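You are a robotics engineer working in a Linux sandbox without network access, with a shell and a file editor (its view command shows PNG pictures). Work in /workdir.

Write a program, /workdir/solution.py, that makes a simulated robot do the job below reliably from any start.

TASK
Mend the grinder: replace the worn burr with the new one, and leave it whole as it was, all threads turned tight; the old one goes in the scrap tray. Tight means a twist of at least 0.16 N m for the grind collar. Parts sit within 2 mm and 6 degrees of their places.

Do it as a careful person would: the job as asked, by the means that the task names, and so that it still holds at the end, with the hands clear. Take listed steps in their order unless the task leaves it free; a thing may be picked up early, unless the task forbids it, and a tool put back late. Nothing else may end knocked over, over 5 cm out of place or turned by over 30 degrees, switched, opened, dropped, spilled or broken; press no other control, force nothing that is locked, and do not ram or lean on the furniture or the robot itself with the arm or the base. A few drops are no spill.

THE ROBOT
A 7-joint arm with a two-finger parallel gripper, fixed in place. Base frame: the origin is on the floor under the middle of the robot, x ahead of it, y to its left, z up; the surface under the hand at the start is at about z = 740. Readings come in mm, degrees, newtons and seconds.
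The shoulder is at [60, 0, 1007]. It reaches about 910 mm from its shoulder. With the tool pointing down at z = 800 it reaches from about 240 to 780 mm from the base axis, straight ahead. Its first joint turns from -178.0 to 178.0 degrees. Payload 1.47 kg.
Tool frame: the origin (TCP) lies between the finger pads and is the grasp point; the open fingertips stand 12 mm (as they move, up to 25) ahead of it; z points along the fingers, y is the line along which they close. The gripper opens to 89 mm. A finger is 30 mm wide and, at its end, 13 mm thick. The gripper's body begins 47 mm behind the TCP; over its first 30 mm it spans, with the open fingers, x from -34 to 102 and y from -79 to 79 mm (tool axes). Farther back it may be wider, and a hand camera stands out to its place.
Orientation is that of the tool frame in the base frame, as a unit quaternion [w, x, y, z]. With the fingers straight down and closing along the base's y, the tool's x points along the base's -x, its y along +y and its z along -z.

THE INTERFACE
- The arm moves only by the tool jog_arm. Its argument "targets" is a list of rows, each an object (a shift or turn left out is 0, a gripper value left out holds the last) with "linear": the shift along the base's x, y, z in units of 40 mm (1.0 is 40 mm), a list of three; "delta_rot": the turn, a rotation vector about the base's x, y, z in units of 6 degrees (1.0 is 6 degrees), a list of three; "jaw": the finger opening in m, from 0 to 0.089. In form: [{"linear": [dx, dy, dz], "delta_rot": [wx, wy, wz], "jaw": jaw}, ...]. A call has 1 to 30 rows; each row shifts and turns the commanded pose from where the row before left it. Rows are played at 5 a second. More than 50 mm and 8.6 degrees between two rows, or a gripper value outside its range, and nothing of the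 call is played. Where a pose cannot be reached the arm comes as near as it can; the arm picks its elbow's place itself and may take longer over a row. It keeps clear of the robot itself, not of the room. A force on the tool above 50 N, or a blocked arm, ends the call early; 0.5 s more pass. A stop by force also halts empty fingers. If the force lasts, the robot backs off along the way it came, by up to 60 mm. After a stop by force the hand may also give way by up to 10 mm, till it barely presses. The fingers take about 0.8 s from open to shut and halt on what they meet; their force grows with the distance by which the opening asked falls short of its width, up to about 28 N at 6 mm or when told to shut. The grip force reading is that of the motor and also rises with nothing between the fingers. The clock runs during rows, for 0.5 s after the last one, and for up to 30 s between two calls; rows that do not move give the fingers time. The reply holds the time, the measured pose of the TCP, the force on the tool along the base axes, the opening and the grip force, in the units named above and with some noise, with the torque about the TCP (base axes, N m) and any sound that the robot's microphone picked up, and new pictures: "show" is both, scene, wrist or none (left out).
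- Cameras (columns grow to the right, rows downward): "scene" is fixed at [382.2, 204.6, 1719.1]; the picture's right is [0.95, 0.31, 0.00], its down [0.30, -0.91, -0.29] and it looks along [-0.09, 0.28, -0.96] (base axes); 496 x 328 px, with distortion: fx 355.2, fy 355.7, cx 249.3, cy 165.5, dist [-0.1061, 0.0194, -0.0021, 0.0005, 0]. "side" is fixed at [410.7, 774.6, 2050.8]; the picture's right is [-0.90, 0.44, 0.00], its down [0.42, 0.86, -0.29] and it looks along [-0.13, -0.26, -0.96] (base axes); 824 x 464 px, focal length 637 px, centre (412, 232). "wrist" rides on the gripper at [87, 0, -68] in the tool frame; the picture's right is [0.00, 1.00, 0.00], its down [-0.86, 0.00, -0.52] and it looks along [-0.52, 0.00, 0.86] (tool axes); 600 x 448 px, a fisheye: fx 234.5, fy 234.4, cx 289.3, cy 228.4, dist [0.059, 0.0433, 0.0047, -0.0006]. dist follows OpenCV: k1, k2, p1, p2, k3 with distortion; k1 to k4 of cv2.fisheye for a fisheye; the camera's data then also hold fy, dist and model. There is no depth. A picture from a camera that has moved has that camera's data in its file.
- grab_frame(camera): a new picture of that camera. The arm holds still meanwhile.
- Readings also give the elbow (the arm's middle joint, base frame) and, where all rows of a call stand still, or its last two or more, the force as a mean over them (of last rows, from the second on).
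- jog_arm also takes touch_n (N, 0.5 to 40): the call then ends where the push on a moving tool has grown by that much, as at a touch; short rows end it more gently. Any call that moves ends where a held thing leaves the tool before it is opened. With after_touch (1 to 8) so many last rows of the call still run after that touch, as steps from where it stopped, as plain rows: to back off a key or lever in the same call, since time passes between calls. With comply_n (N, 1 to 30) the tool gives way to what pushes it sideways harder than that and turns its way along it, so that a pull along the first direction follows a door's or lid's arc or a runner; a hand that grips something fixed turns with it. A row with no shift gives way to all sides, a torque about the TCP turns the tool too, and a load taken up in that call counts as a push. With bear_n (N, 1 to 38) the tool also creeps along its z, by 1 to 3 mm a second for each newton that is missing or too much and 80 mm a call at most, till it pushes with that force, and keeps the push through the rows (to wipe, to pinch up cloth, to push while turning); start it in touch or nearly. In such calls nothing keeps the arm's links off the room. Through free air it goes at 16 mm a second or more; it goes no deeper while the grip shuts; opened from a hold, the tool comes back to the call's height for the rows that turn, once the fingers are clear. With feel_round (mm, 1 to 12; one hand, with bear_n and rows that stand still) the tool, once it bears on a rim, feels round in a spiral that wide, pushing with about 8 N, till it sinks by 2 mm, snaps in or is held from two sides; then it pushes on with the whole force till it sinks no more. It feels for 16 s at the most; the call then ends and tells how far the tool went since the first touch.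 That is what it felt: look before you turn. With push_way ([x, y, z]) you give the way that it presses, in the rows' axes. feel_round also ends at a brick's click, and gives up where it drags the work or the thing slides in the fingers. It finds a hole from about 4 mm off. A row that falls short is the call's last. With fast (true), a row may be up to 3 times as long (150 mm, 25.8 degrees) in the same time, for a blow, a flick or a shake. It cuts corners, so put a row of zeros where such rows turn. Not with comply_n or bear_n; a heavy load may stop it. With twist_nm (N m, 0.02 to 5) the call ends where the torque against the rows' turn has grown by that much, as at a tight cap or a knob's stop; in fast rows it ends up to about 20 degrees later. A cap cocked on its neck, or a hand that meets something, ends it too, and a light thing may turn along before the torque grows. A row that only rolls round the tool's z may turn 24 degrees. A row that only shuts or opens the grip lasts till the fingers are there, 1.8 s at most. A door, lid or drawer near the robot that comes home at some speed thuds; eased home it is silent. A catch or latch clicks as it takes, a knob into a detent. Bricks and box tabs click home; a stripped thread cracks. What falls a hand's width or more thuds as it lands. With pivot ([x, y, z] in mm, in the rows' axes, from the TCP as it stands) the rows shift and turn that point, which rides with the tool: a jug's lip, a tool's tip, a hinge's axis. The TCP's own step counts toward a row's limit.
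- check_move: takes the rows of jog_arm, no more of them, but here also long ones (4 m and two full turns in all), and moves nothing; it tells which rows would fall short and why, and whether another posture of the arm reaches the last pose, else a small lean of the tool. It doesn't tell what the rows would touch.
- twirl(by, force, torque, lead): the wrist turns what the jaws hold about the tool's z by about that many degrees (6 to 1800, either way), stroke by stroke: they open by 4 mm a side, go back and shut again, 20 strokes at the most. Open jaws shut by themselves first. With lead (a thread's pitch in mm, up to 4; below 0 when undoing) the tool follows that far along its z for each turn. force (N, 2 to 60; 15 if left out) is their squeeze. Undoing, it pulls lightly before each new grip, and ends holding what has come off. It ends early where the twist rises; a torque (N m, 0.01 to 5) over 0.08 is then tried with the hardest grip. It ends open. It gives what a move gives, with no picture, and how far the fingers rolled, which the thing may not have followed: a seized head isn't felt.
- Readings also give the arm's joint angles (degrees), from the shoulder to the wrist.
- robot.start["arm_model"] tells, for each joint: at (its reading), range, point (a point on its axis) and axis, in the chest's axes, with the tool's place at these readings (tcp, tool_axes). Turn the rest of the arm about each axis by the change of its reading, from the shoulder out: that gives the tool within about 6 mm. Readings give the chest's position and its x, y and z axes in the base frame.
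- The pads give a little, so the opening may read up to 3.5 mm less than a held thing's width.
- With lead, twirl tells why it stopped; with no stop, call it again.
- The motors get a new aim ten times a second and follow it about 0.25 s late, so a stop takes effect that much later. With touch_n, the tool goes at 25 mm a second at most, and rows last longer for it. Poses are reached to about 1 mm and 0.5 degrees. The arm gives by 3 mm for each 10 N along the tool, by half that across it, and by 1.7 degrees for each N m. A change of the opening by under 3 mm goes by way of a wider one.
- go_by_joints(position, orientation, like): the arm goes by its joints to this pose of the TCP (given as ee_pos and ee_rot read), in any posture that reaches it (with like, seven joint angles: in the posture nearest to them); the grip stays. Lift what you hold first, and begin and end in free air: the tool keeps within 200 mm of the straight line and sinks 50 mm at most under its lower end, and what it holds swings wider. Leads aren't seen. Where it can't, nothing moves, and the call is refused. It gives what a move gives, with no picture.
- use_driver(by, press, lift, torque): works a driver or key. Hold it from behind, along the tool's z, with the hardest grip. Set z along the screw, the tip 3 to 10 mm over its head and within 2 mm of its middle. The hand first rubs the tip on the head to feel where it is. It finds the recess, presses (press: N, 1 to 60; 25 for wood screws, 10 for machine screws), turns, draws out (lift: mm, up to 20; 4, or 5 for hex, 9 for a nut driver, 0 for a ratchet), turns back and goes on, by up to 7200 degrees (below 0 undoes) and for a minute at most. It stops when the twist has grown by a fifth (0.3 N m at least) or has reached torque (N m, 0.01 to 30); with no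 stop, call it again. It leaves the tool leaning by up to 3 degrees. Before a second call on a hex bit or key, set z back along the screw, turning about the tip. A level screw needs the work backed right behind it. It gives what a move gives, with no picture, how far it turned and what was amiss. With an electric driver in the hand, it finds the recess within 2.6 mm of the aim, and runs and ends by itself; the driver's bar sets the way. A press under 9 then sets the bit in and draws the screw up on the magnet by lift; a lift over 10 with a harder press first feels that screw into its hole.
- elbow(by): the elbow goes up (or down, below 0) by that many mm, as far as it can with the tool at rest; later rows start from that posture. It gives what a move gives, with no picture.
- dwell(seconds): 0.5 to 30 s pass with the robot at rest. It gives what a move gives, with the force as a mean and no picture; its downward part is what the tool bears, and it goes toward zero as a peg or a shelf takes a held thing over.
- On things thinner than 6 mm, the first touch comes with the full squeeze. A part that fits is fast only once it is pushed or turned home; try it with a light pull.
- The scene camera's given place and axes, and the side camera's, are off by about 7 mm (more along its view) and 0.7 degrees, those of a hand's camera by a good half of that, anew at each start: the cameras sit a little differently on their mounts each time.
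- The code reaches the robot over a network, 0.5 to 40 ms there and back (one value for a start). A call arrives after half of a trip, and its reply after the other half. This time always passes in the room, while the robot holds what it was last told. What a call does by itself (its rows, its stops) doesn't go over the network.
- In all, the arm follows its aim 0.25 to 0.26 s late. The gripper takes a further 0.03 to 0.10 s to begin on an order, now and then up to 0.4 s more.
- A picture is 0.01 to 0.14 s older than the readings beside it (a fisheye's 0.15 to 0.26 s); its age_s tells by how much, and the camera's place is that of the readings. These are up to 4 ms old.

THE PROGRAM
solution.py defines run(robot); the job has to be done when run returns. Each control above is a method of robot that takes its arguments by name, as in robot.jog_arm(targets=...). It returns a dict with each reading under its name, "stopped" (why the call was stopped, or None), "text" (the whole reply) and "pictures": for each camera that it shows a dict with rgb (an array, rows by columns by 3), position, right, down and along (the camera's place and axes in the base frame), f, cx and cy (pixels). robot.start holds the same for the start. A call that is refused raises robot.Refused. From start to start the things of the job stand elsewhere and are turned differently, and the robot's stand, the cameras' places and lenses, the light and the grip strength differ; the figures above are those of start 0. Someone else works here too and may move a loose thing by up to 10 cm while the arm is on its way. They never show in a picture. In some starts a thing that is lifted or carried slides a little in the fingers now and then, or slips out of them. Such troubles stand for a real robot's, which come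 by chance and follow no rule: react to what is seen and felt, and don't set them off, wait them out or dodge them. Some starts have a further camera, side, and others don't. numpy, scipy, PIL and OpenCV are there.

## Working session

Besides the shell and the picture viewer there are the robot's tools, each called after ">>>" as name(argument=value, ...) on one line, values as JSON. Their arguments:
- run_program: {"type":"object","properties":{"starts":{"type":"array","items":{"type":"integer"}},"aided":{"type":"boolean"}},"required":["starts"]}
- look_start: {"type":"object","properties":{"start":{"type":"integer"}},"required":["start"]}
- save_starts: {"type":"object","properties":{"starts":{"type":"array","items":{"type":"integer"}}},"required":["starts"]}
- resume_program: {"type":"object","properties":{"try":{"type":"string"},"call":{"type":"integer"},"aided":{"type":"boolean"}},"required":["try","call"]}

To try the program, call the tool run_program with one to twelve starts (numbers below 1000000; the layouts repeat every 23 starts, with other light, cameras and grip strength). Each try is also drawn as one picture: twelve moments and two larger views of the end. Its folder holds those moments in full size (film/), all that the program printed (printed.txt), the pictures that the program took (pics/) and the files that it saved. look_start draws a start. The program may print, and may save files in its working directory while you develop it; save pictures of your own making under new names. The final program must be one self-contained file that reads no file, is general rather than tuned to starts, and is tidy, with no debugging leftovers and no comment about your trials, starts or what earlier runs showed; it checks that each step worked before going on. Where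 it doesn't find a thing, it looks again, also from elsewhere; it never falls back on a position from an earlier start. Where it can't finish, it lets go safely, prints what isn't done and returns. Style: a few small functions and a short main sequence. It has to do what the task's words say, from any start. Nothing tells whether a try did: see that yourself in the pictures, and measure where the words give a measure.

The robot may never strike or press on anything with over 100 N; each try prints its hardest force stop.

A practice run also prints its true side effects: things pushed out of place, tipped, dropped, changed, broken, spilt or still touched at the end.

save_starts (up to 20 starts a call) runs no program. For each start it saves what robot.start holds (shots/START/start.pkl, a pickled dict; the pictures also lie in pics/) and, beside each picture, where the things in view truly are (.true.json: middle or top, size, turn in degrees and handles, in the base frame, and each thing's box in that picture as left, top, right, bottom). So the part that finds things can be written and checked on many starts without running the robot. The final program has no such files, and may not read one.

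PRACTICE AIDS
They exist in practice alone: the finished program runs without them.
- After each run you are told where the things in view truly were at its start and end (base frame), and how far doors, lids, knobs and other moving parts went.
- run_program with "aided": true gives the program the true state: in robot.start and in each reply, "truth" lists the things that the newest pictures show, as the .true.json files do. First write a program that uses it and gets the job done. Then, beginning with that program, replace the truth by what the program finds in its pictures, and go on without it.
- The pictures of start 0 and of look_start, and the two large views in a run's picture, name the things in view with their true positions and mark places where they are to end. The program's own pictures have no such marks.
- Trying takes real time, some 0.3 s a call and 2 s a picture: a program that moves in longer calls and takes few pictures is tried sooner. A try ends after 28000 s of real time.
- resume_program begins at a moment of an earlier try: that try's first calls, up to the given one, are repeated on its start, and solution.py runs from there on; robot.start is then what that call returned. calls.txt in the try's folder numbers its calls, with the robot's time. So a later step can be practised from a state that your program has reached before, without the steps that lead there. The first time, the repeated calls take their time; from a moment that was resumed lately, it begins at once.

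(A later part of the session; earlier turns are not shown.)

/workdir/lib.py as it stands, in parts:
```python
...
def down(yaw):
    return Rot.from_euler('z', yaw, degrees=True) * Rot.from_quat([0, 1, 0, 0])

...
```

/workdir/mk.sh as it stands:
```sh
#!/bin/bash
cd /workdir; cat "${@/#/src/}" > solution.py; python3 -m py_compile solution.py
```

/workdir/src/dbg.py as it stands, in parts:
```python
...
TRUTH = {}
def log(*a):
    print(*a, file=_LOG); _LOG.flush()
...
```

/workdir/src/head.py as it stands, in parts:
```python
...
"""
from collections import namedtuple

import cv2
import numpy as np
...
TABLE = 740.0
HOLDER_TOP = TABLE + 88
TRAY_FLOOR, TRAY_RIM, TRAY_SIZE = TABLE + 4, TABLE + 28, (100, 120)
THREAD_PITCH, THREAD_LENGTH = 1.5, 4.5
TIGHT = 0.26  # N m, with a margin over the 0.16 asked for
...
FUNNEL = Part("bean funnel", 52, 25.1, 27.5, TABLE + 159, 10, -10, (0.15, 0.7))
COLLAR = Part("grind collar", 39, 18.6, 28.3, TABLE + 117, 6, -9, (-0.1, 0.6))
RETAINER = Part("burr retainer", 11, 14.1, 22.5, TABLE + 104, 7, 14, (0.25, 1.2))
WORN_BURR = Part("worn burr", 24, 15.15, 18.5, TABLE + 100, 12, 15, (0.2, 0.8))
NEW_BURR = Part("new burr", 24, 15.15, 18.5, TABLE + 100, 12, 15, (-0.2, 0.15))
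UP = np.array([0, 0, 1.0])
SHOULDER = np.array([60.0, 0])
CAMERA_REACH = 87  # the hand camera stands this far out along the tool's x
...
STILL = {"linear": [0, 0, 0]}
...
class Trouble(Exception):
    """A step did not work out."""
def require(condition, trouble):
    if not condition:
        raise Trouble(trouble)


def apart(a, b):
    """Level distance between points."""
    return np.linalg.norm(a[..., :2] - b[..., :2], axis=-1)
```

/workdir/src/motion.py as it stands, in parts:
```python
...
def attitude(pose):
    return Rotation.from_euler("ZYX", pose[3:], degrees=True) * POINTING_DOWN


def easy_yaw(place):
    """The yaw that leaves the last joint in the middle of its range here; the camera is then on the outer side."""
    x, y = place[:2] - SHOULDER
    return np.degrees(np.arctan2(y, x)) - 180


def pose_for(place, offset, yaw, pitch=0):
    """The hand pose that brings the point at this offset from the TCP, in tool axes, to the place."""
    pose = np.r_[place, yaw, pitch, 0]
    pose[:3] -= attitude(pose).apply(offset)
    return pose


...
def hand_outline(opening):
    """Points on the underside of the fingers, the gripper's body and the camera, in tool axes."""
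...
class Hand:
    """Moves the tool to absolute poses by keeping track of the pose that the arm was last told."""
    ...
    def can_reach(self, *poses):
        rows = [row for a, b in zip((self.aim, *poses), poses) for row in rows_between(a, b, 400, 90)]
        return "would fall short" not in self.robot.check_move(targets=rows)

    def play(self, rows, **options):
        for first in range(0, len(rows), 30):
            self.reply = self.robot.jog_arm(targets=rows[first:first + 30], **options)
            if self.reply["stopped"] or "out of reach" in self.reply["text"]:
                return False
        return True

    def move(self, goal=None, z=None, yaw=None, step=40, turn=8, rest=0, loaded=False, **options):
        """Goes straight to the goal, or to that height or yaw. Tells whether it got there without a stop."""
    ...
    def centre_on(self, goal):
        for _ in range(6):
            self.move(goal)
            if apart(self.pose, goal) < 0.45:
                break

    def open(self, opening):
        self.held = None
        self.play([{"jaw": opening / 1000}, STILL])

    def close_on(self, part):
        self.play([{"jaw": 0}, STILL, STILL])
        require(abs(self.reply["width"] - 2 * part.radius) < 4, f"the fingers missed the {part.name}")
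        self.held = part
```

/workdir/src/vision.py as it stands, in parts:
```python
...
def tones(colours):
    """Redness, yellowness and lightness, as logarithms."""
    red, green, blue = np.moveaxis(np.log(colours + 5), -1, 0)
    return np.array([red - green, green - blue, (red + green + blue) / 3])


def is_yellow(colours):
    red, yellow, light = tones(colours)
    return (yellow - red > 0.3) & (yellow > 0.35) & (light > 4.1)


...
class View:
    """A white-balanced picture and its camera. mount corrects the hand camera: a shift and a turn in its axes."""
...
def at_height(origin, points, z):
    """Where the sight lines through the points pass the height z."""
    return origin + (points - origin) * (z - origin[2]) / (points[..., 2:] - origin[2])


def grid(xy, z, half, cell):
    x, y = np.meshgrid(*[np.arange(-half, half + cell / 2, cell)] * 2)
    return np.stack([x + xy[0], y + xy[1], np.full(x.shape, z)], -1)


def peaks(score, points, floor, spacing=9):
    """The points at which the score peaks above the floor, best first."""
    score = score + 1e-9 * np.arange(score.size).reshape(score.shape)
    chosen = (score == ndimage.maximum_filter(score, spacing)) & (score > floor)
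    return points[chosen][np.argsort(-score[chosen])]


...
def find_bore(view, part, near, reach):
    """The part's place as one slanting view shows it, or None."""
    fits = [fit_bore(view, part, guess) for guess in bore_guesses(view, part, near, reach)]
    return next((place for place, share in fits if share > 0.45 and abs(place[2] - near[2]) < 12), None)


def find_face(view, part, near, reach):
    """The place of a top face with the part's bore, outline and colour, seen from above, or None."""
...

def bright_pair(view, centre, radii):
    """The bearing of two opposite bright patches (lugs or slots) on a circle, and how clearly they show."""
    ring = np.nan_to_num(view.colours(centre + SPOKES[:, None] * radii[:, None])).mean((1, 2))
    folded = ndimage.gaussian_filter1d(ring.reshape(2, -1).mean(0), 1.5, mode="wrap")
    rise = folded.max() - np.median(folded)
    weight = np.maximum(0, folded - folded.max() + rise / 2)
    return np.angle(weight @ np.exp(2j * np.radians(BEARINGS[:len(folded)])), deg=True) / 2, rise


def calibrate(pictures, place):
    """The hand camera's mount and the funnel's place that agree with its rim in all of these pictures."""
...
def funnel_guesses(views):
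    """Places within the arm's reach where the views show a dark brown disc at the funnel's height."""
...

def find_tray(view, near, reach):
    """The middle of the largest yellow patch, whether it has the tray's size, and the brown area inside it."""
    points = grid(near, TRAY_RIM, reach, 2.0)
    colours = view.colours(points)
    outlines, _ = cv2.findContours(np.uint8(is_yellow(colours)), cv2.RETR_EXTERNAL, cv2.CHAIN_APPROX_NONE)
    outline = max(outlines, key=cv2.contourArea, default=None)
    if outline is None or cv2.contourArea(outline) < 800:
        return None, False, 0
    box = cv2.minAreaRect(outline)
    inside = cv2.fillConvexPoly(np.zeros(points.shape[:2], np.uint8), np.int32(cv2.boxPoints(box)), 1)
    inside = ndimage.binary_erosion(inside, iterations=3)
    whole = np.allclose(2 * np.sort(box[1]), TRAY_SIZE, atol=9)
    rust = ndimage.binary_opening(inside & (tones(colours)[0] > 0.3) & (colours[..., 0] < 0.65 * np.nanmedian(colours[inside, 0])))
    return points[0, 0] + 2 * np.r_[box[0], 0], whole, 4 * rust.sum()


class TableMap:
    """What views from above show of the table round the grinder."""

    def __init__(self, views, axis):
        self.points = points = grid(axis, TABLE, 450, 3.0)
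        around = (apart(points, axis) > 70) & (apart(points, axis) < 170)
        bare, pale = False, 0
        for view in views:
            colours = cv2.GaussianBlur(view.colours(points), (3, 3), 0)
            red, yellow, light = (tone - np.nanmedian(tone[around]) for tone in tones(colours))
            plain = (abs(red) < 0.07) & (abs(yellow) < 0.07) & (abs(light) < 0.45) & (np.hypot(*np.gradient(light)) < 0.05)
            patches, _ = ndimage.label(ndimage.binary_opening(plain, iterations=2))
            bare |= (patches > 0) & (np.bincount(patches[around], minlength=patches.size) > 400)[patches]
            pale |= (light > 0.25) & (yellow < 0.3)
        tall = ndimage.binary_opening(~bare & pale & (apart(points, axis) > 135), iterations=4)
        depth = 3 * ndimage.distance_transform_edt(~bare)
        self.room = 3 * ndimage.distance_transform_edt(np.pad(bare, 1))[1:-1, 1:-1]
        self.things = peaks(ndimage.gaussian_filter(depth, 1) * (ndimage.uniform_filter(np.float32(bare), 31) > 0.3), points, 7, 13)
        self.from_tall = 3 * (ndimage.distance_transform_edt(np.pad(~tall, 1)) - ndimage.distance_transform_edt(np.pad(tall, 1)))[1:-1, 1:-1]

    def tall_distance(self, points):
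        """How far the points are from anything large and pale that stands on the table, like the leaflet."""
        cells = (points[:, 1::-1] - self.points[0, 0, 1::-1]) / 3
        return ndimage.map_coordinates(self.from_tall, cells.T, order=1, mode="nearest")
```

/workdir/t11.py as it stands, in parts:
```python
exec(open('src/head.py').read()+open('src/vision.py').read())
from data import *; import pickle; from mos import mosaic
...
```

View /workdir/v/a.png

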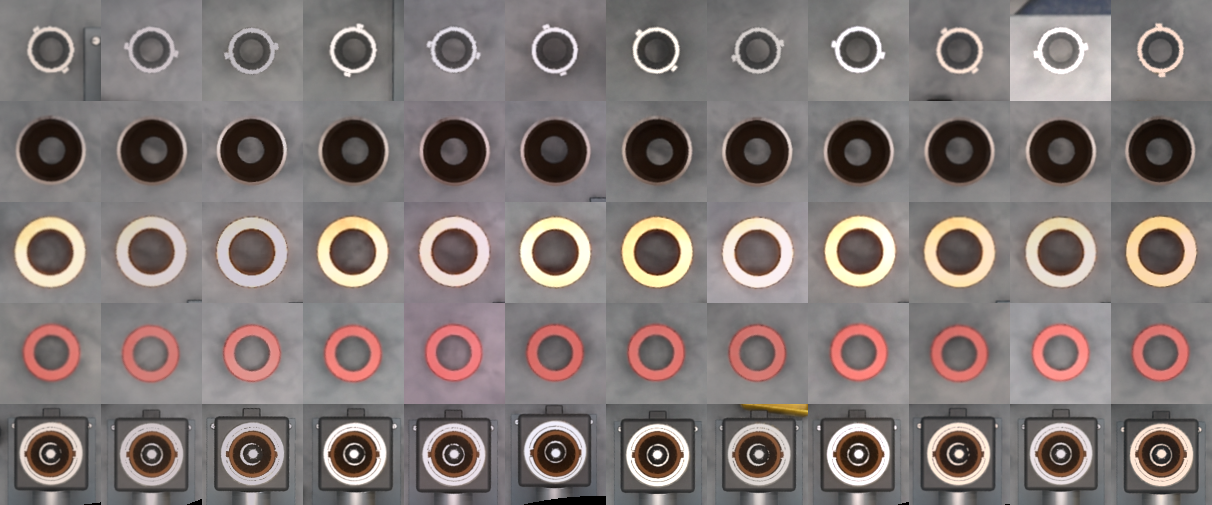

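```bash
cd /workdir; for s in 015_start12 015_start17 015_start22; do echo == $s; grep -n -B6 -A1 "^SLIP" runs/$s/log.txt | cut -c1-230; done; ls runs/015_start12; cat runs/015_start12/printed.txt | head
```

```text
== 015_start12
== 015_start17
== 015_start22
calls.txt
film
film.png
pics
printed.txt
solution.py
[3.2] move: [169.7, 480.3, 960.3, -103.2, 0.0, 0.3] F=[0.2, -0.7, 0.3] T=[0.01, 0.0, -0.07] w=89.0 g=0.0 
[4.4] move: [169.8, 480.8, 960.1, -102.8, -0.1, 0.1] F=[0.0, 0.1, -0.7] T=[-0.02, 0.04, 0.04] w=76.0 g=0.2 
[5.1] move: [170.5, 479.6, 934.1, -102.8, -0.2, 0.0] F=[0.4, 0.4, -0.4] T=[0.04, 0.02, 0.02] w=76.0 g=0.0 
[6.0] move: [170.7, 479.5, 892.6, -102.8, -0.1, 0.1] F=[0.1, 0.7, -0.3] T=[-0.02, 0.03, 0.0] w=76.0 g=0.1 
[6.8] exact: [170.7, 479.3, 890.2, -102.8, -0.1, 0.1] F=[0.2, 0.5, -0.4] T=[0.02, -0.01, 0.0] w=76.0 g=0.1 
[7.5] exact: [169.8, 479.5, 889.2, -102.8, 0.1, -0.3] F=[0.2, 0.4, 0.0] T=[0.02, 0.0, -0.03] w=76.0 g=0.1 
[8.2] exact: [170.0, 479.9, 889.2, -102.8, 0.1, -0.3] F=[-0.3, 0.4, -0.3] T=[-0.02, -0.03, -0.01] w=76.0 g=0.1 
[9.7] grip: [170.2, 479.8, 889.4, -102.8, 0.1, -0.3] F=[0.1, 0.1, -0.2] T=[-0.04, -0.02, 0.01] w=56.2 g=27.6 
   REL gripped bean funnel [ -0.2   0.2 -16.4] yaw 103 tilt 0 w 56.2 at [170. 480. 873.]
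[11.4] move: [170.1, 479.8, 919.5, -102.8, 0.1, -0.3] F=[-0.2, -1.0, -1.6] T=[0.01, 0.01, 0.04] w=56.2 g=27.5 grep: runs/015_start12/log.txt: No such file or directory
grep: runs/015_start17/log.txt: No such file or directory
grep: runs/015_start22/log.txt: No such file or directory
```

```bash
cd /workdir; for s in 015_start12 015_start17 015_start22; do echo == $s; grep -n -B5 -A4 "left the tool" runs/$s/printed.txt | cut -c1-260 | head -12; done; echo; grep -n "REL" runs/015_start16/printed.txt | head -12
```

```text
== 015_start12
47-[68.8] grip: [170.1, 480.0, 852.7, -243.0, 0.2, -0.3] F=[1.2, 1.0, 1.4] T=[-0.02, -0.03, -0.01] w=57.6 g=27.8 
48-[73.5] move: [169.7, 480.1, 853.6, 37.2, -0.3, -0.2] F=[-0.1, 0.9, 0.2] T=[-0.02, 0.01, 0.03] w=57.6 g=27.7 
49-[75.2] move: [169.1, 480.7, 884.3, 37.1, -0.4, -0.1] F=[-0.4, 0.7, -1.7] T=[0.01, 0.01, -0.02] w=57.3 g=25.6 
50-[75.9] move: [169.4, 479.8, 891.3, 37.1, -0.4, -0.1] F=[-0.1, 0.0, -0.4] T=[-0.01, 0.02, 0.01] w=57.3 g=26.0 
51-   REL lifted grind collar [  0.6   0.2 -11.3] yaw 1 tilt 0 w 57.3 at [170. 480. 880.]
52:[79.8] move: [-70.3, 368.9, 890.8, -70.5, 0.1, -0.2] F=[-0.4, -0.6, 0.6] T=[-0.01, -0.02, -0.01] w=0.0 g=23.3 stopped in row 14: the held thing left the tool; t
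53-   REL carried grind collar [   2.3  -11.9 -131.8] yaw 16 tilt 0 w 0.0 at [-68. 357. 759.]
54-   LOST
55-[81.6] move: [-70.1, 369.0, 890.8, -70.5, 0.1, -0.2] F=[0.1, -0.0, 0.1] T=[-0.03, 0.0, 0.01] w=0.0 g=22.7 
56-[83.3] move: [-70.1, 369.0, 890.8, -70.5, 0.1, -0.2] F=[0.0, 0.0, -0.1] T=[0.0, 0.01, 0.02] w=0.0 g=23.1 
== 015_start17
11-[12.1] grip: [120.0, 429.5, 889.0, -97.7, 0.2, -0.2] F=[-0.1, -0.1, 0.2] T=[0.01, 0.01, 0.04] w=55.9 g=27.4 
12-   REL gripped bean funnel [  0.   -0.5 -16. ] yaw 98 tilt 0 w 55.9 at [120. 429. 873.]
13-[13.9] move: [119.9, 429.7, 919.1, -97.7, 0.2, -0.2] F=[0.4, -0.5, 0.9] T=[0.0, 0.01, -0.01] w=55.9 g=27.4 
14-[14.6] move: [120.2, 430.2, 914.6, -97.7, 0.2, -0.2] F=[-0.7, -0.1, -0.1] T=[-0.02, -0.03, 0.01] w=55.9 g=27.4 
15-   REL lifted bean funnel [ -0.2  -0.2 -15.6] yaw 98 tilt 0 w 55.9 at [120. 430. 899.]
16:[17.2] move: [-130.6, 440.3, 913.1, -66.7, 0.2, -0.1] F=[-0.6, -1.6, -0.6] T=[-0.02, -0.02, 0.0] w=0.0 g=22.2 stopped in row 7: the held thing left the tool; th
17-      | heard: thud
18-   REL carried bean funnel [  90.6   -5.3 -147.1] yaw 76 tilt 0 w 0.0 at [-40. 435. 766.]
19-   LOST
20-[18.9] move: [-130.4, 440.3, 913.1, -66.7, 0.2, -0.1] F=[0.0, -0.2, -0.1] T=[-0.02, -0.02, 0.0] w=0.0 g=23.1 
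== 015_start22
77-[107.3] exact: [220.6, 529.5, 855.2, -106.8, 0.1, -0.2] F=[1.0, 0.7, 0.4] T=[0.03, 0.01, 0.02] w=55.6 g=0.1 
78-[108.0] exact: [220.5, 530.3, 854.3, -106.8, 0.1, -0.1] F=[-0.6, 0.7, 0.1] T=[0.0, 0.02, 0.02] w=55.6 g=0.2 
79-[108.8] exact: [219.7, 529.9, 854.4, -106.8, 0.1, -0.2] F=[0.4, 0.0, -0.6] T=[0.01, 0.0, 0.02] w=55.6 g=0.1 
80-[110.3] grip: [220.0, 530.3, 854.5, -106.8, 0.0, 0.3] F=[-0.0, -0.0, 0.1] T=[0.0, 0.0, 0.0] w=37.7 g=27.8 
81-   REL gripped worn burr [  0.   -0.3 -26.5] yaw 107 tilt 0 w 37.7 at [220. 530. 828.]
82:[112.3] move: [219.8, 529.7, 882.8, -106.8, 0.0, 0.3] F=[-0.7, 0.6, -0.5] T=[-0.02, 0.0, 0.01] w=0.0 g=22.7 stopped in row 6: the held thing left the tool; th
83-[113.0] move: [219.3, 529.3, 899.5, -106.8, 0.0, 0.3] F=[-0.1, 0.3, -0.9] T=[-0.01, -0.02, 0.0] w=0.0 g=22.4 
84-   REL lifted worn burr [  0.7   0.7 -71.5] yaw 109 tilt 0 w 0.0 at [220. 530. 828.]
85-[114.6] move: [391.9, 523.8, 899.0, -122.4, 0.0, 0.4] F=[0.3, -0.1, -0.5] T=[-0.05, 0.01, 0.0] w=0.0 g=22.6 
86-   REL carried worn burr [-171.9    6.2  -71. ] yaw 124 tilt 0 w 0.0 at [220. 530. 828.]

8:   REL gripped bean funnel [ -0.2  -0.1 -16.3] yaw 104 tilt 0 w 56.0 at [170. 430. 873.]
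11:   REL lifted bean funnel [ -0.5  -0.3 -16.7] yaw 104 tilt 0 w 56.0 at [169. 430. 897.]
13:   REL carried bean funnel [  0.3  -0.3 -16.5] yaw 104 tilt 1 w 56.0 at [-81. 439. 896.]
15:   REL low bean funnel [ -0.4  -0.6 -16.1] yaw 104 tilt 1 w 56.0 at [-81. 438. 778.]
29:   REL gripped grind collar [  0.1  -0.1 -12.1] yaw 244 tilt 0 w 57.0 at [170. 430. 837.]
48:   REL lifted grind collar [ -0.1  -0.1 -13.4] yaw 4 tilt 0 w 57.4 at [171. 430. 879.]
50:   REL carried grind collar [  0.   -0.7 -13.8] yaw 4 tilt 0 w 57.4 at [-69. 318. 879.]
52:   REL low grind collar [  0.2  -0.9 -13.1] yaw 4 tilt 0 w 57.4 at [-69. 318. 770.]
61:   REL gripped burr retainer [  0.1   0.3 -20.2] yaw 105 tilt 0 w 46.2 at [170. 430. 838.]
64:   REL lifted burr retainer [  0.2   0.9 -20.1] yaw 105 tilt 0 w 46.2 at [170. 430. 865.]
66:   REL carried burr retainer [ -0.2   0.5 -19.3] yaw 104 tilt 0 w 46.2 at [ 39. 302. 867.]
68:   REL low burr retainer [ -0.2   0.  -19.7] yaw 104 tilt 0 w 46.2 at [ 40. 301. 756.]
```

```bash
cd /workdir; cp src/job.py src/job0.py; python3 - <<'E'
import re
v=open('src/vision.py').read()
a=v.index('def find_tray'); 
v=v[:a]+'''def find_tray(view, near, reach):
    """The middle of the largest yellow patch, whether it has the tray's size, and the dark area inside it."""
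    points = grid(near, TRAY_RIM, reach, 2.0)
    colours = view.colours(points)
    outlines, _ = cv2.findContours(np.uint8(is_yellow(colours)), cv2.RETR_EXTERNAL, cv2.CHAIN_APPROX_NONE)
    outline = max(outlines, key=cv2.contourArea, default=None)
    if outline is None or cv2.contourArea(outline) < 800:
        return None, False, 0
    box = cv2.minAreaRect(outline)
    green = colours[cv2.fillConvexPoly(np.zeros(points.shape[:2]), np.int32(cv2.boxPoints(box)), 1) > 0, 1]
    whole = np.allclose(2 * np.sort(box[1]), TRAY_SIZE, atol=9)
    return points[0, 0] + 2 * np.r_[box[0], 0], whole, 4 * np.sum(green < 0.3 * np.nanmedian(green))


def table_tones(view, points, sample):
    """Which points look like the bare table at the sample points, and which are pale."""
    colours = cv2.GaussianBlur(view.colours(points), (3, 3), 0)
    red, yellow, light = (tone - np.nanmedian(tone[sample]) for tone in tones(colours))
    plain = (abs(red) < 0.07) & (abs(yellow) < 0.07) & (abs(light) < 0.45) & (np.hypot(*np.gradient(light)) < 0.05)
    return plain, (light > 0.25) & (yellow < 0.3)


def is_bare(view, spot):
    points = grid(spot, TABLE, 57, 3.0)
    disc = apart(points, spot) < 55
    return table_tones(view, points, disc)[0][disc].mean() > 0.98


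class TableMap:
    """What views from above show of the table round the grinder."""

    def __init__(self, views, axis):
        self.points = points = grid(axis, TABLE, 450, 3.0)
        around = (apart(points, axis) > 70) & (apart(points, axis) < 170)
        bare = pale = False
        for view in views:
            plain, light = table_tones(view, points, around)
            patches, _ = ndimage.label(ndimage.binary_opening(plain, iterations=2))
            bare |= (patches > 0) & (np.bincount(patches[around], minlength=patches.size) > 400)[patches]
            pale |= light
        tall = ndimage.binary_opening(~bare & pale & (apart(points, axis) > 135), iterations=4)
        self.room = 3 * depth_in(bare)
        self.from_tall = 3 * (depth_in(~tall) - depth_in(tall))
        on_table = ndimage.uniform_filter(np.float32(bare), 31) > 0.3
        self.things = peaks(3 * ndimage.gaussian_filter(depth_in(~bare), 1) * on_table, points, 7, 13)

    def tall_distance(self, points):
        """How far the points are from anything large and pale that stands on the table, like the leaflet."""
        cells = (points[:, 1::-1] - self.points[0, 0, 1::-1]) / 3
        return ndimage.map_coordinates(self.from_tall, cells.T, order=1, mode="nearest")


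def depth_in(mask):
    return ndimage.distance_transform_edt(np.pad(mask, 1))[1:-1, 1:-1]

'''
open('src/vision.py','w').write(v)
E
cat > src/job.py <<'E'

# ---------------------------------------------------------------- finding things

def pulled_in(place, limit):
    """The level position of the place, brought within that distance of the shoulder."""
    return SHOULDER + (place[:2] - SHOULDER) * min(1, limit / apart(place, SHOULDER))


def opening_for(part):
    return 2 * part.radius + 20


def grip_pose(part, place, yaw, pitch):
    """The pose that has the pads on the part's axis, with the fingertips as low as when they point down."""
    pads = place + UP * (part.grip - 16 + 15 * abs(np.sin(np.radians(pitch))))
    return pose_for(pads, (0, 0, 16), yaw, pitch)


class Bench:
    """Knows where things are, and looks for them."""

    def __init__(self, robot):
        self.robot, self.hand = robot, Hand(robot)
        self.mount = np.zeros(6)
        self.axis = self.map = self.tray = None
        self.places = {}
        self.facing = {}  # each part's turn from the way it sits in the grinder
        self.slots = 0.0

    def on_grinder(self, part):
        return part in self.places and self.places[part][2] > HOLDER_TOP - 8

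    def safe_height(self):
        """The TCP's height at which the fingers, and what they hold, pass over everything."""
        top = max([HOLDER_TOP] + [place[2] for place in self.places.values()])
        held = self.hand.held
        return top + max(52, held.height + held.grip + 16 if held else 0)

    def travel(self, pose):
        """Goes over the pose, or to it if it is high enough."""
        hand, height = self.hand, self.safe_height()
        if hand.aim[2] < height - 3:
            hand.move(z=height)
        if apart(hand.aim, pose) > 2 or abs(hand.aim[3:] - pose[3:]).max() > 1 or pose[2] > hand.aim[2]:
            require(hand.move(pose, z=max(height, pose[2]), step=30), "the hand's way is blocked or out of reach")

    def can_go(self, pose):
        return self.hand.can_reach(np.r_[pose[:2], self.safe_height(), pose[3:]], pose)

    def picture(self):
        self.hand.play([STILL] * 2)
        return {**self.robot.grab_frame(camera="wrist")["pictures"]["wrist"], "tcp": self.hand.pose[:3]}

    def look_down_on(self, place):
        """A view with the camera straight over the place, or as near to it as the arm reaches."""
        over = np.r_[pulled_in(place, 760), self.safe_height()]
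        poses = (pose_for(over, (CAMERA_REACH, 0, 0), easy_yaw(over) + turn) for turn in (0, 45, -45, 90, -90))
        pose = next((pose for pose in poses if self.hand.can_reach(pose)), None)
        if pose is not None:
            self.travel(pose)
        return View(self.picture(), self.mount)

    def pictures_round(self, place, height, turns, offset=0):
        pictures = []
        for turn in turns:
            pose = pose_for(np.r_[place[:2], height], (offset, 0, 0), easy_yaw(place) + turn)
            pose[:2] = pulled_in(pose, 620 if height > 1000 else 690)
            self.travel(pose)
            pictures.append(self.picture())
        return pictures

    def find_grinder(self):
        """Finds the funnel in the first pictures, or else in new ones from other places."""
        home = np.r_[pulled_in(self.hand.pose, 500) - SHOULDER, 0]
        views = [View(picture) for picture in self.robot.start["pictures"].values()]
        for swing in (0, -30, 30, -60, 60):
            if any(self.learn_grinder(guess) for guess in funnel_guesses(views)):
                return
            lookout = SHOULDER + Rotation.from_euler("z", swing, degrees=True).apply(home)[:2]
            views = [View(picture) for picture in self.pictures_round(lookout, TABLE + 340, (-70, 70))]
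            views.append(View(self.robot.grab_frame(camera="scene")["pictures"]["scene"]))
        raise Trouble("the grinder is not to be seen")

    def learn_grinder(self, guess):
        """If the funnel is near the guess, learns from its rim where the grinder is and how the hand camera sits."""
        high = []
        for turn, reach in ((0, 45), (-110, 25), (110, 25)):
            high += self.pictures_round(guess, TABLE + 310, [turn])
            seen = find_bore(View(high[-1]), FUNNEL, guess, reach)
            if seen is None:
                return False
            guess = at_height(View(high[-1]).origin, seen, FUNNEL.seat)
        low = self.pictures_round(guess, FUNNEL.seat + 40, (110, 0, -110))
        over = self.pictures_round(guess, FUNNEL.seat + 50, (-60, 60), CAMERA_REACH)
        self.mount, self.axis = calibrate(high + low + over, guess)
        for part in (FUNNEL, COLLAR, RETAINER, WORN_BURR):
            self.places[part], self.facing[part] = np.r_[self.axis[:2], part.seat], 0.0
        self.survey(high)
        return True

    def survey(self, pictures=None):
        pictures = pictures or self.pictures_round(self.axis, TABLE + 310, (-110, 0, 110))
        views = [View(picture, self.mount) for picture in pictures]
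        self.map = TableMap(views, self.axis)
        trays = [find_tray(view, self.axis, 450)[0] for view in views]
        self.tray = next((tray for tray in trays if tray is not None), self.tray)

    def lookouts(self, part):
        """Where to look for a part: where it was, then at each thing on the table that is not accounted for."""
        near = self.places.get(part, self.axis)
        if part in self.places:
            yield near
            self.survey()
        done = [place for other, place in self.places.items() if other is not part] + [self.axis]
        for thing in sorted(self.map.things, key=lambda thing: apart(thing, near)):
            if apart(thing, near) < 380 and min(apart(thing, place) for place in done) > 50:
                done.append(thing)
                yield thing
        yield self.axis
        self.survey()

    def sightings(self, part):
        """Places where views from straight above seem to show the part."""
        for near in self.lookouts(part):
            view = self.look_down_on(near)
            searches = [(np.r_[self.axis[:2], part.seat + rise], 14) for rise in (0, 12) if apart(near, self.axis) < 50]
            for search in searches + [(np.r_[near[:2], TABLE + part.height], 130)]:
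                place = find_face(view, part, *search)
                if place is not None and apart(place, view.origin) > 5:
                    view = self.look_down_on(place)
                    place = find_face(view, part, np.r_[place[:2], search[0][2]], 12)
                if place is not None and (search[0][2] > HOLDER_TOP or apart(place, self.axis) > 45):
                    if part is NEW_BURR:
                        self.facing[part] = bright_pair(view, place - 14 * UP, np.linspace(21, 22.6, 5))[0] - self.slots
                    yield np.r_[place[:2], search[0][2]]

    def find(self, part, turn=0):
        """Hovers over the part, takes its exact place from a second view and gives the pose to grip it in."""
        for place in self.sightings(part):
            self.places[part] = place
            if self.on_grinder(part):
                pose = grip_pose(part, place, easy_yaw(place) + turn, 0)
            else:
                pose = self.roomiest(lambda yaw, pitch: grip_pose(part, place, yaw, pitch), opening_for(part), part, easy_yaw(place))
            self.hand.open(opening_for(part))
            self.travel(pose)
            self.hand.move(pose, z=pose[2] + 75, step=20) and self.hand.move(pose, z=pose[2] + 45, touch_n=6)
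            place = cross_sight(View(self.picture(), self.mount), part, place)
            if place is not None:
                self.places[part] = place
                return grip_pose(part, place, *pose[3:5])
        raise Trouble(f"the {part.name} is not to be found")

    def look_at_tray(self):
        """Finds the tray afresh; tells whether something lies in it."""
        for attempt in range(6):
            if self.tray is None or attempt == 3:
                self.survey()
            if self.tray is not None:
                view = self.look_down_on(self.tray)
                self.tray, whole, filled = find_tray(view, self.tray, 200)
                if whole and apart(pulled_in(self.tray, 760), view.origin) < 30:
                    return filled > 150
        raise Trouble("the scrap tray is not to be found")

    def find_slots(self):
        view = self.look_down_on(self.axis)
        self.slots, contrast = bright_pair(view, np.r_[self.axis[:2], HOLDER_TOP], np.linspace(19, 20.5, 5))
        require(contrast > 15, "the burr holder's slots do not show")

    def room(self, pose, opening, part):
        """The least distance between the hand at this pose and the things about it, other than the part."""
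        points = pose[:3] + attitude(pose).apply(hand_outline(opening))
        posts = [(place, other.radius) for other, place in self.places.items() if other is not part]
        posts += [(np.r_[self.axis[:2], HOLDER_TOP], 32), (np.r_[self.axis[:2], HOLDER_TOP - 15], 48)]
        if self.tray is not None and apart(pose, self.tray) > 45:
            posts.append((self.tray, 72))
        gaps = [np.maximum(apart(points, top) - radius, points[:, 2] - top[2]) for top, radius in posts]
        return np.min(gaps + [self.map.tall_distance(points) + 0.25 * (points[:, 2] - TABLE)])

    def roomiest(self, pose_at, opening, part, wanted_yaw):
        """Of the poses pose_at(yaw, pitch), a reachable one with room about it, near to the wanted yaw."""
        easy = easy_yaw(pose_at(wanted_yaw, 0))
        yaws = [yaw for yaw in wanted_yaw + np.arange(-300, 301, 15) if abs(yaw - easy) < 150]
        poses = [pose_at(yaw, pitch) for yaw in yaws for pitch in (0, 8, -8, 16, -16)]
        poses.sort(key=lambda pose: abs(pose[3] - wanted_yaw) / 40 + abs(pose[4]) / 2 - min(self.room(pose, opening, part), 22))
        pose = next(filter(self.can_go, poses), None)
        require(pose is not None, f"the place for the {part.name} is out of reach")
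        return pose

    def free_spots(self):
        """Bare places on the table, nearest to the grinder first."""
        points = self.map.points[::5, ::5]
        free = (self.map.room[::5, ::5] > 65) & (apart(points, self.axis) > 130) & (apart(points, SHOULDER) < 660)
        for place, gap in [(place, 95) for place in self.places.values()] + [(self.tray, 135)]:
            free &= place is None or apart(points, place) > gap
        return sorted(points[free], key=lambda point: apart(point, self.axis))


# ---------------------------------------------------------------- the job

class Mender(Bench):
    """Handles the parts."""

    carried = None  # the part that was last lifted, until it is let go
    offset = None  # its place in tool axes

    def grasp(self, part, pose):
        hand = self.hand
        require(hand.move(pose, z=pose[2] + 2, step=5, touch_n=6), f"something is in the way of the {part.name}")
        hand.centre_on(pose)
        hand.close_on(part)
        self.offset = attitude(hand.pose).inv().apply(self.places[part] - hand.pose[:3]) * (1, 0, 1)

    def lift(self, part, pose):
        hand = self.hand
        self.grasp(part, pose)
        if part is COLLAR and self.on_grinder(part):
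            self.unscrew()
        self.carried = part
        self.facing[part] -= hand.pose[3]
        del self.places[part]
        require(hand.move(z=hand.aim[2] + 26, step=5, loaded=True, touch_n=15), f"the {part.name} is stuck")

    def release(self, opening):
        hand, pose = self.hand, self.hand.pose
        self.places[self.carried] = pose[:3] + attitude(pose).apply(self.offset)
        self.facing[self.carried] += pose[3]
        self.carried = None
        hand.open(opening)
        hand.move(z=hand.aim[2] + 30, step=8)

    def set_down(self, pose, opening):
        """Lowers the held part until it stands, and lets go."""
        hand = self.hand
        self.travel(pose)
        hand.move(pose, z=pose[2] + 55, step=30)
        hand.move(pose, z=pose[2] + 12, step=5, touch_n=4) and hand.move(pose, z=pose[2] - 8, step=3, touch_n=3)
        require(hand.pose[2] < pose[2] + 14, f"something is under the {self.carried.name}")
        self.release(opening)

    def park(self):
        hand, part, spoiled = self.hand, self.carried, [self.axis]
        for spot in self.free_spots():
            if len(spoiled) < 12 and min(apart(spot, other) for other in spoiled) > 35:
                spoiled.append(spot)
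                easy = easy_yaw(spot)
                yaws = (np.clip(hand.aim[3], easy - 60, easy + 60), easy, easy + 70, easy - 70)
                poses = (pose_for(spot + UP * part.height, self.offset, yaw, self.pitch) for yaw in yaws)
                pose = next((pose for pose in poses if self.room(pose, opening_for(part), part) > 15 and self.can_go(pose)), None)
                if pose is not None and is_bare(self.look_down_on(spot), spot):
                    return self.set_down(pose, opening_for(part))
        raise Trouble(f"there is no free place for the {part.name}")

    def insert(self):
        """Lowers the held part into the grinder the way round that it sat, and lets go."""
        hand, part = self.hand, self.carried
        period, easy = 180 if part is NEW_BURR else 360, easy_yaw(self.axis)
        yaw = easy + np.clip((-self.facing[part] - easy + period / 2) % period - period / 2, -150, 150)
        pose = pose_for(np.r_[self.axis[:2], part.seat + THREAD_LENGTH * (part is COLLAR)], self.offset, yaw, self.pitch)
        above = pose + np.r_[UP, 0, 0, 0] * (part.entry + 4)
        self.travel(pose)
        for attempt in range(3):
            if hand.move(above, step=5, touch_n=4):
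                hand.centre_on(above)
                hand.move(pose, z=pose[2] - 4, step=2.5, touch_n=4)
            if hand.pose[2] < pose[2] + 2.2:
                return self.release(opening_for(part))
            hand.move(z=hand.aim[2] + 8, step=4)
        raise Trouble(f"the {part.name} does not go in")

    def regrip(self, yaw, z):
        """Takes a fresh hold of the collar at that yaw."""
        hand = self.hand
        if abs(hand.aim[3] - yaw) > 10:
            hand.open(2 * COLLAR.radius + 12)
            hand.move(yaw=yaw, turn=22)
            hand.centre_on(np.r_[self.axis[:2], z, yaw, 0, 0])
            hand.close_on(COLLAR)

    def turn_collar(self, by, turn, twist):
        """Turns the gripped collar, following its thread. Tells whether it went all the way."""
        hand, before = self.hand, self.hand.aim
        done = hand.move(z=before[2] + THREAD_PITCH * by / 360, yaw=before[3] + by, turn=turn, rest=2, loaded=True, twist_nm=twist)
        self.facing[COLLAR] += hand.aim[3] - before[3]
        return done

    def unscrew(self):
        hand, height = self.hand, self.hand.aim[2]
        for stroke in range(7):
            self.regrip(easy_yaw(self.axis) - 140, height)
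            require(self.turn_collar(280, 12, 0.9), "the grind collar will not turn")
            height = hand.aim[2]
            hand.move(z=height + 3, step=1.5, rest=2, loaded=True)
            if hand.reply["mean force"][2] > -4:
                return
            hand.move(z=height, loaded=True)
        raise Trouble("the grind collar does not come off")

    def tighten(self):
        hand, start = self.hand, easy_yaw(self.axis) + 140
        self.grasp(COLLAR, self.find(COLLAR, 140))
        for half_stroke in range(16):
            if hand.aim[3] < start - 200:
                self.regrip(start, hand.aim[2])
            if not self.turn_collar(-135, 6, 0.15) or hand.reply["torque"][2] > 0.13:
                break
        for nudge in range(14):
            if hand.reply["torque"][2] > TIGHT:
                break
            self.turn_collar(-2.5, 6, 0.3)
        twist = hand.reply["torque"][2]
        hand.open(opening_for(COLLAR))
        require(twist > TIGHT, "the grind collar does not get tight")

    def let_go(self):
        """Frees the hand after a trouble, and raises it."""
        hand = self.hand
        if self.carried and hand.held:
            with suppress(Trouble):
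                self.park()
        if self.carried:
            self.release(opening_for(self.carried))
        elif hand.reply["width"] > 20:
            hand.open(min(89, hand.reply["width"] + 12))
        hand.move(z=max(hand.aim[2], self.safe_height()), step=10, touch_n=15)

    # Each of these steps looks at how things stand, so it can be tried again after a trouble.

    def take_off(self, part):
        pose = self.find(part, -140 if part is COLLAR else 0)
        if self.on_grinder(part):
            self.lift(part, pose)
            self.park()
            self.find(part)
        require(not self.on_grinder(part), f"the {part.name} is still on the grinder")

    def scrap_worn_burr(self):
        if not self.look_at_tray():
            self.lift(WORN_BURR, self.find(WORN_BURR))
            self.look_at_tray()
            place = np.r_[self.tray[:2], TRAY_FLOOR + WORN_BURR.height]
            self.set_down(self.roomiest(lambda *angles: pose_for(place, self.offset, *angles), 46, WORN_BURR, self.hand.aim[3]), 46)
            require(self.look_at_tray(), "the worn burr is not in the tray")
        del self.places[WORN_BURR]

    def put_on(self, part):
        self.lift(part, self.find(part, -140 if part is COLLAR else 0))
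        self.insert()
        if part is COLLAR:
            self.tighten()
        self.find(part)
        error = self.places[part] - np.r_[self.axis[:2], part.seat]
        require(np.linalg.norm(error) < 1.9, f"the {part.name} does not sit right")

    def insist(self, step, *arguments):
        for attempts_left in range(5, -1, -1):
            try:
                return step(*arguments)
            except Trouble:
                self.let_go()
                if not attempts_left:
                    raise


def run(robot):
    mender = Mender(robot)
    steps = [("find the grinder", mender.find_grinder),
             ("find the new burr", mender.find, NEW_BURR),
             *[(f"take off the {part.name}", mender.take_off, part) for part in (FUNNEL, COLLAR, RETAINER)],
             ("scrap the worn burr", mender.scrap_worn_burr),
             ("find the slots for the burr", mender.find_slots),
             *[(f"put on the {part.name}", mender.put_on, part) for part in (NEW_BURR, RETAINER, COLLAR, FUNNEL)]]
    for number, (_, *step) in enumerate(steps):
        try:
            mender.insist(*step)
        except Trouble as trouble:
            print(f"Stopped, as {trouble}. Not done: {', '.join(name for name, *_ in steps[number:])}.")
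            return
    mender.hand.move(z=TABLE + 260)
    print("The grinder is mended.")
E
python3 - <<'E'
j=open('/workdir/src/job.py').read()
j=j.replace('''    offset = None  # its place in tool axes
''','''    offset = pitch = None  # its place in tool axes, and the hand's pitch at which it is upright
''').replace('''        self.offset = attitude(hand.pose).inv().apply(self.places[part] - hand.pose[:3]) * (1, 0, 1)
''','''        self.offset = attitude(hand.pose).inv().apply(self.places[part] - hand.pose[:3]) * (1, 0, 1)
        self.pitch = pose[4]
''')
open('/workdir/src/job.py','w').write(j)
v=open('/workdir/src/vision.py').read()
v=v.replace('''def bright_pair(''','''def cross_sight(view, part, place):
    """The place seen from above, with the height that this slanting view gives it, or None if they disagree."""
    seen = find_bore(view, part, place, 14)
    if seen is None:
        return None
    heights = (TABLE + part.height, part.seat, *np.arange(place[2] - 8, place[2] + 14, 0.25))
    line = np.array([at_height(view.origin, seen, z) for z in heights])
    misses = apart(line, place)
    best = misses[:2].argmin() if misses[:2].min() < 1.6 else misses.argmin()
    return line[best] if misses[best] < 2 else None


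def bright_pair(''')
open('/workdir/src/vision.py','w').write(v)
h=open('/workdir/src/head.py').read()
h=h.replace("from collections import namedtuple\n","from collections import namedtuple\nfrom contextlib import suppress\n")
open('/workdir/src/head.py','w').write(h)
E
cat > src/ins.py <<'E'

def instrument():
    import functools
    np.set_printoptions(suppress=True, precision=1, linewidth=200)
    def true(part):
        t = TRUTH.get(part.name)
        return None if t is None else (np.array([*t['centre'][:2], t['foot_top_z'][1]]), t['yaw'], t['tilt'], t['call'])
    def wrap(name):
        fn = getattr(Mender, name)
        def call(self, *a, **k):
            label = name + ' ' + ' '.join(x.name for x in a if isinstance(x, Part))
            log('>>', label, self.carried.name if self.carried else '')
            try:
                r = fn(self, *a, **k)
            except Trouble as t:
                if not getattr(t, 'said', 0): log('!! TROUBLE in', label, ':', t); t.said = 1
                raise
            if name == 'find':
                t = true(a[0]); p = self.places[a[0]]
                log('== found', a[0].name, p, 'err', None if t is None else (p - t[0], 'yaw', t[1], 'tilt', t[2], 'call', t[3]), 'facing', round(self.facing[a[0]], 1), 'pose', r[3:5])
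            if name == 'learn_grinder' and r:
                t = true(FUNNEL); log('== axis', self.axis, None if t is None else self.axis - t[0], self.mount)
            if name == 'look_at_tray': log('== tray', self.tray, r)
            if name == 'find_slots': log('== slots', self.slots)
            return r
        setattr(Mender, name, call)
    for n in 'learn_grinder survey find look_at_tray find_slots lift park set_down insert unscrew tighten let_go take_off scrap_worn_burr put_on release'.split(): wrap(n)
    def wrapf(name):
        fn = globals()[name]
        def call(*a):
            r = fn(*a); log('   ..', name, *[x.name if isinstance(x, Part) else x for x in a[1:]], '->', r); return r
        globals()[name] = call
    for n in 'find_face cross_sight is_bare'.split(): wrapf(n)
E
./mk.sh head.py vision.py motion.py job.py ins.py dbg.py; wc -l solution.py
```

```text
847 solution.py
```

>>> run_program(starts=[0], aided=true)

```text
start 0: the program ran to its end; ended at 939 s after 752 calls; force stops 8, the hardest at 50 N; side effects: none; picture: runs/017_start0/film.png
truly, at the start (base frame, mm): new burr middle [371.0, 433.0, 752.0], turned -114.0 degrees; bean funnel middle [220.0, 530.0, 873.0], turned 0.0 degrees; grind collar middle [220.0, 530.0, 837.0], turned 0.0 degrees; worn burr middle [220.0, 530.0, 828.0], turned 0.0 degrees; scrap tray top [375.0, 561.0, 744.0], turned 26.0 degrees; grinder leaflet middle [257.0, 782.0, 873.0], turned 2.0 degrees
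truly, at the end (base frame, mm): new burr middle [221.0, 530.0, 828.0], turned -180.0 degrees; bean funnel middle [220.0, 531.0, 873.0], turned 5.0 degrees; grind collar middle [220.0, 530.0, 838.0], turned 161.0 degrees; worn burr middle [374.0, 560.0, 756.0], turned -12.0 degrees; scrap tray top [375.0, 561.0, 744.0], turned 26.0 degrees; scrap tray middle [375.0, 561.0, 754.0], turned 26.0 degrees; grinder leaflet middle [257.0, 782.0, 873.0], turned 2.0 degrees
The grinder is mended.
```

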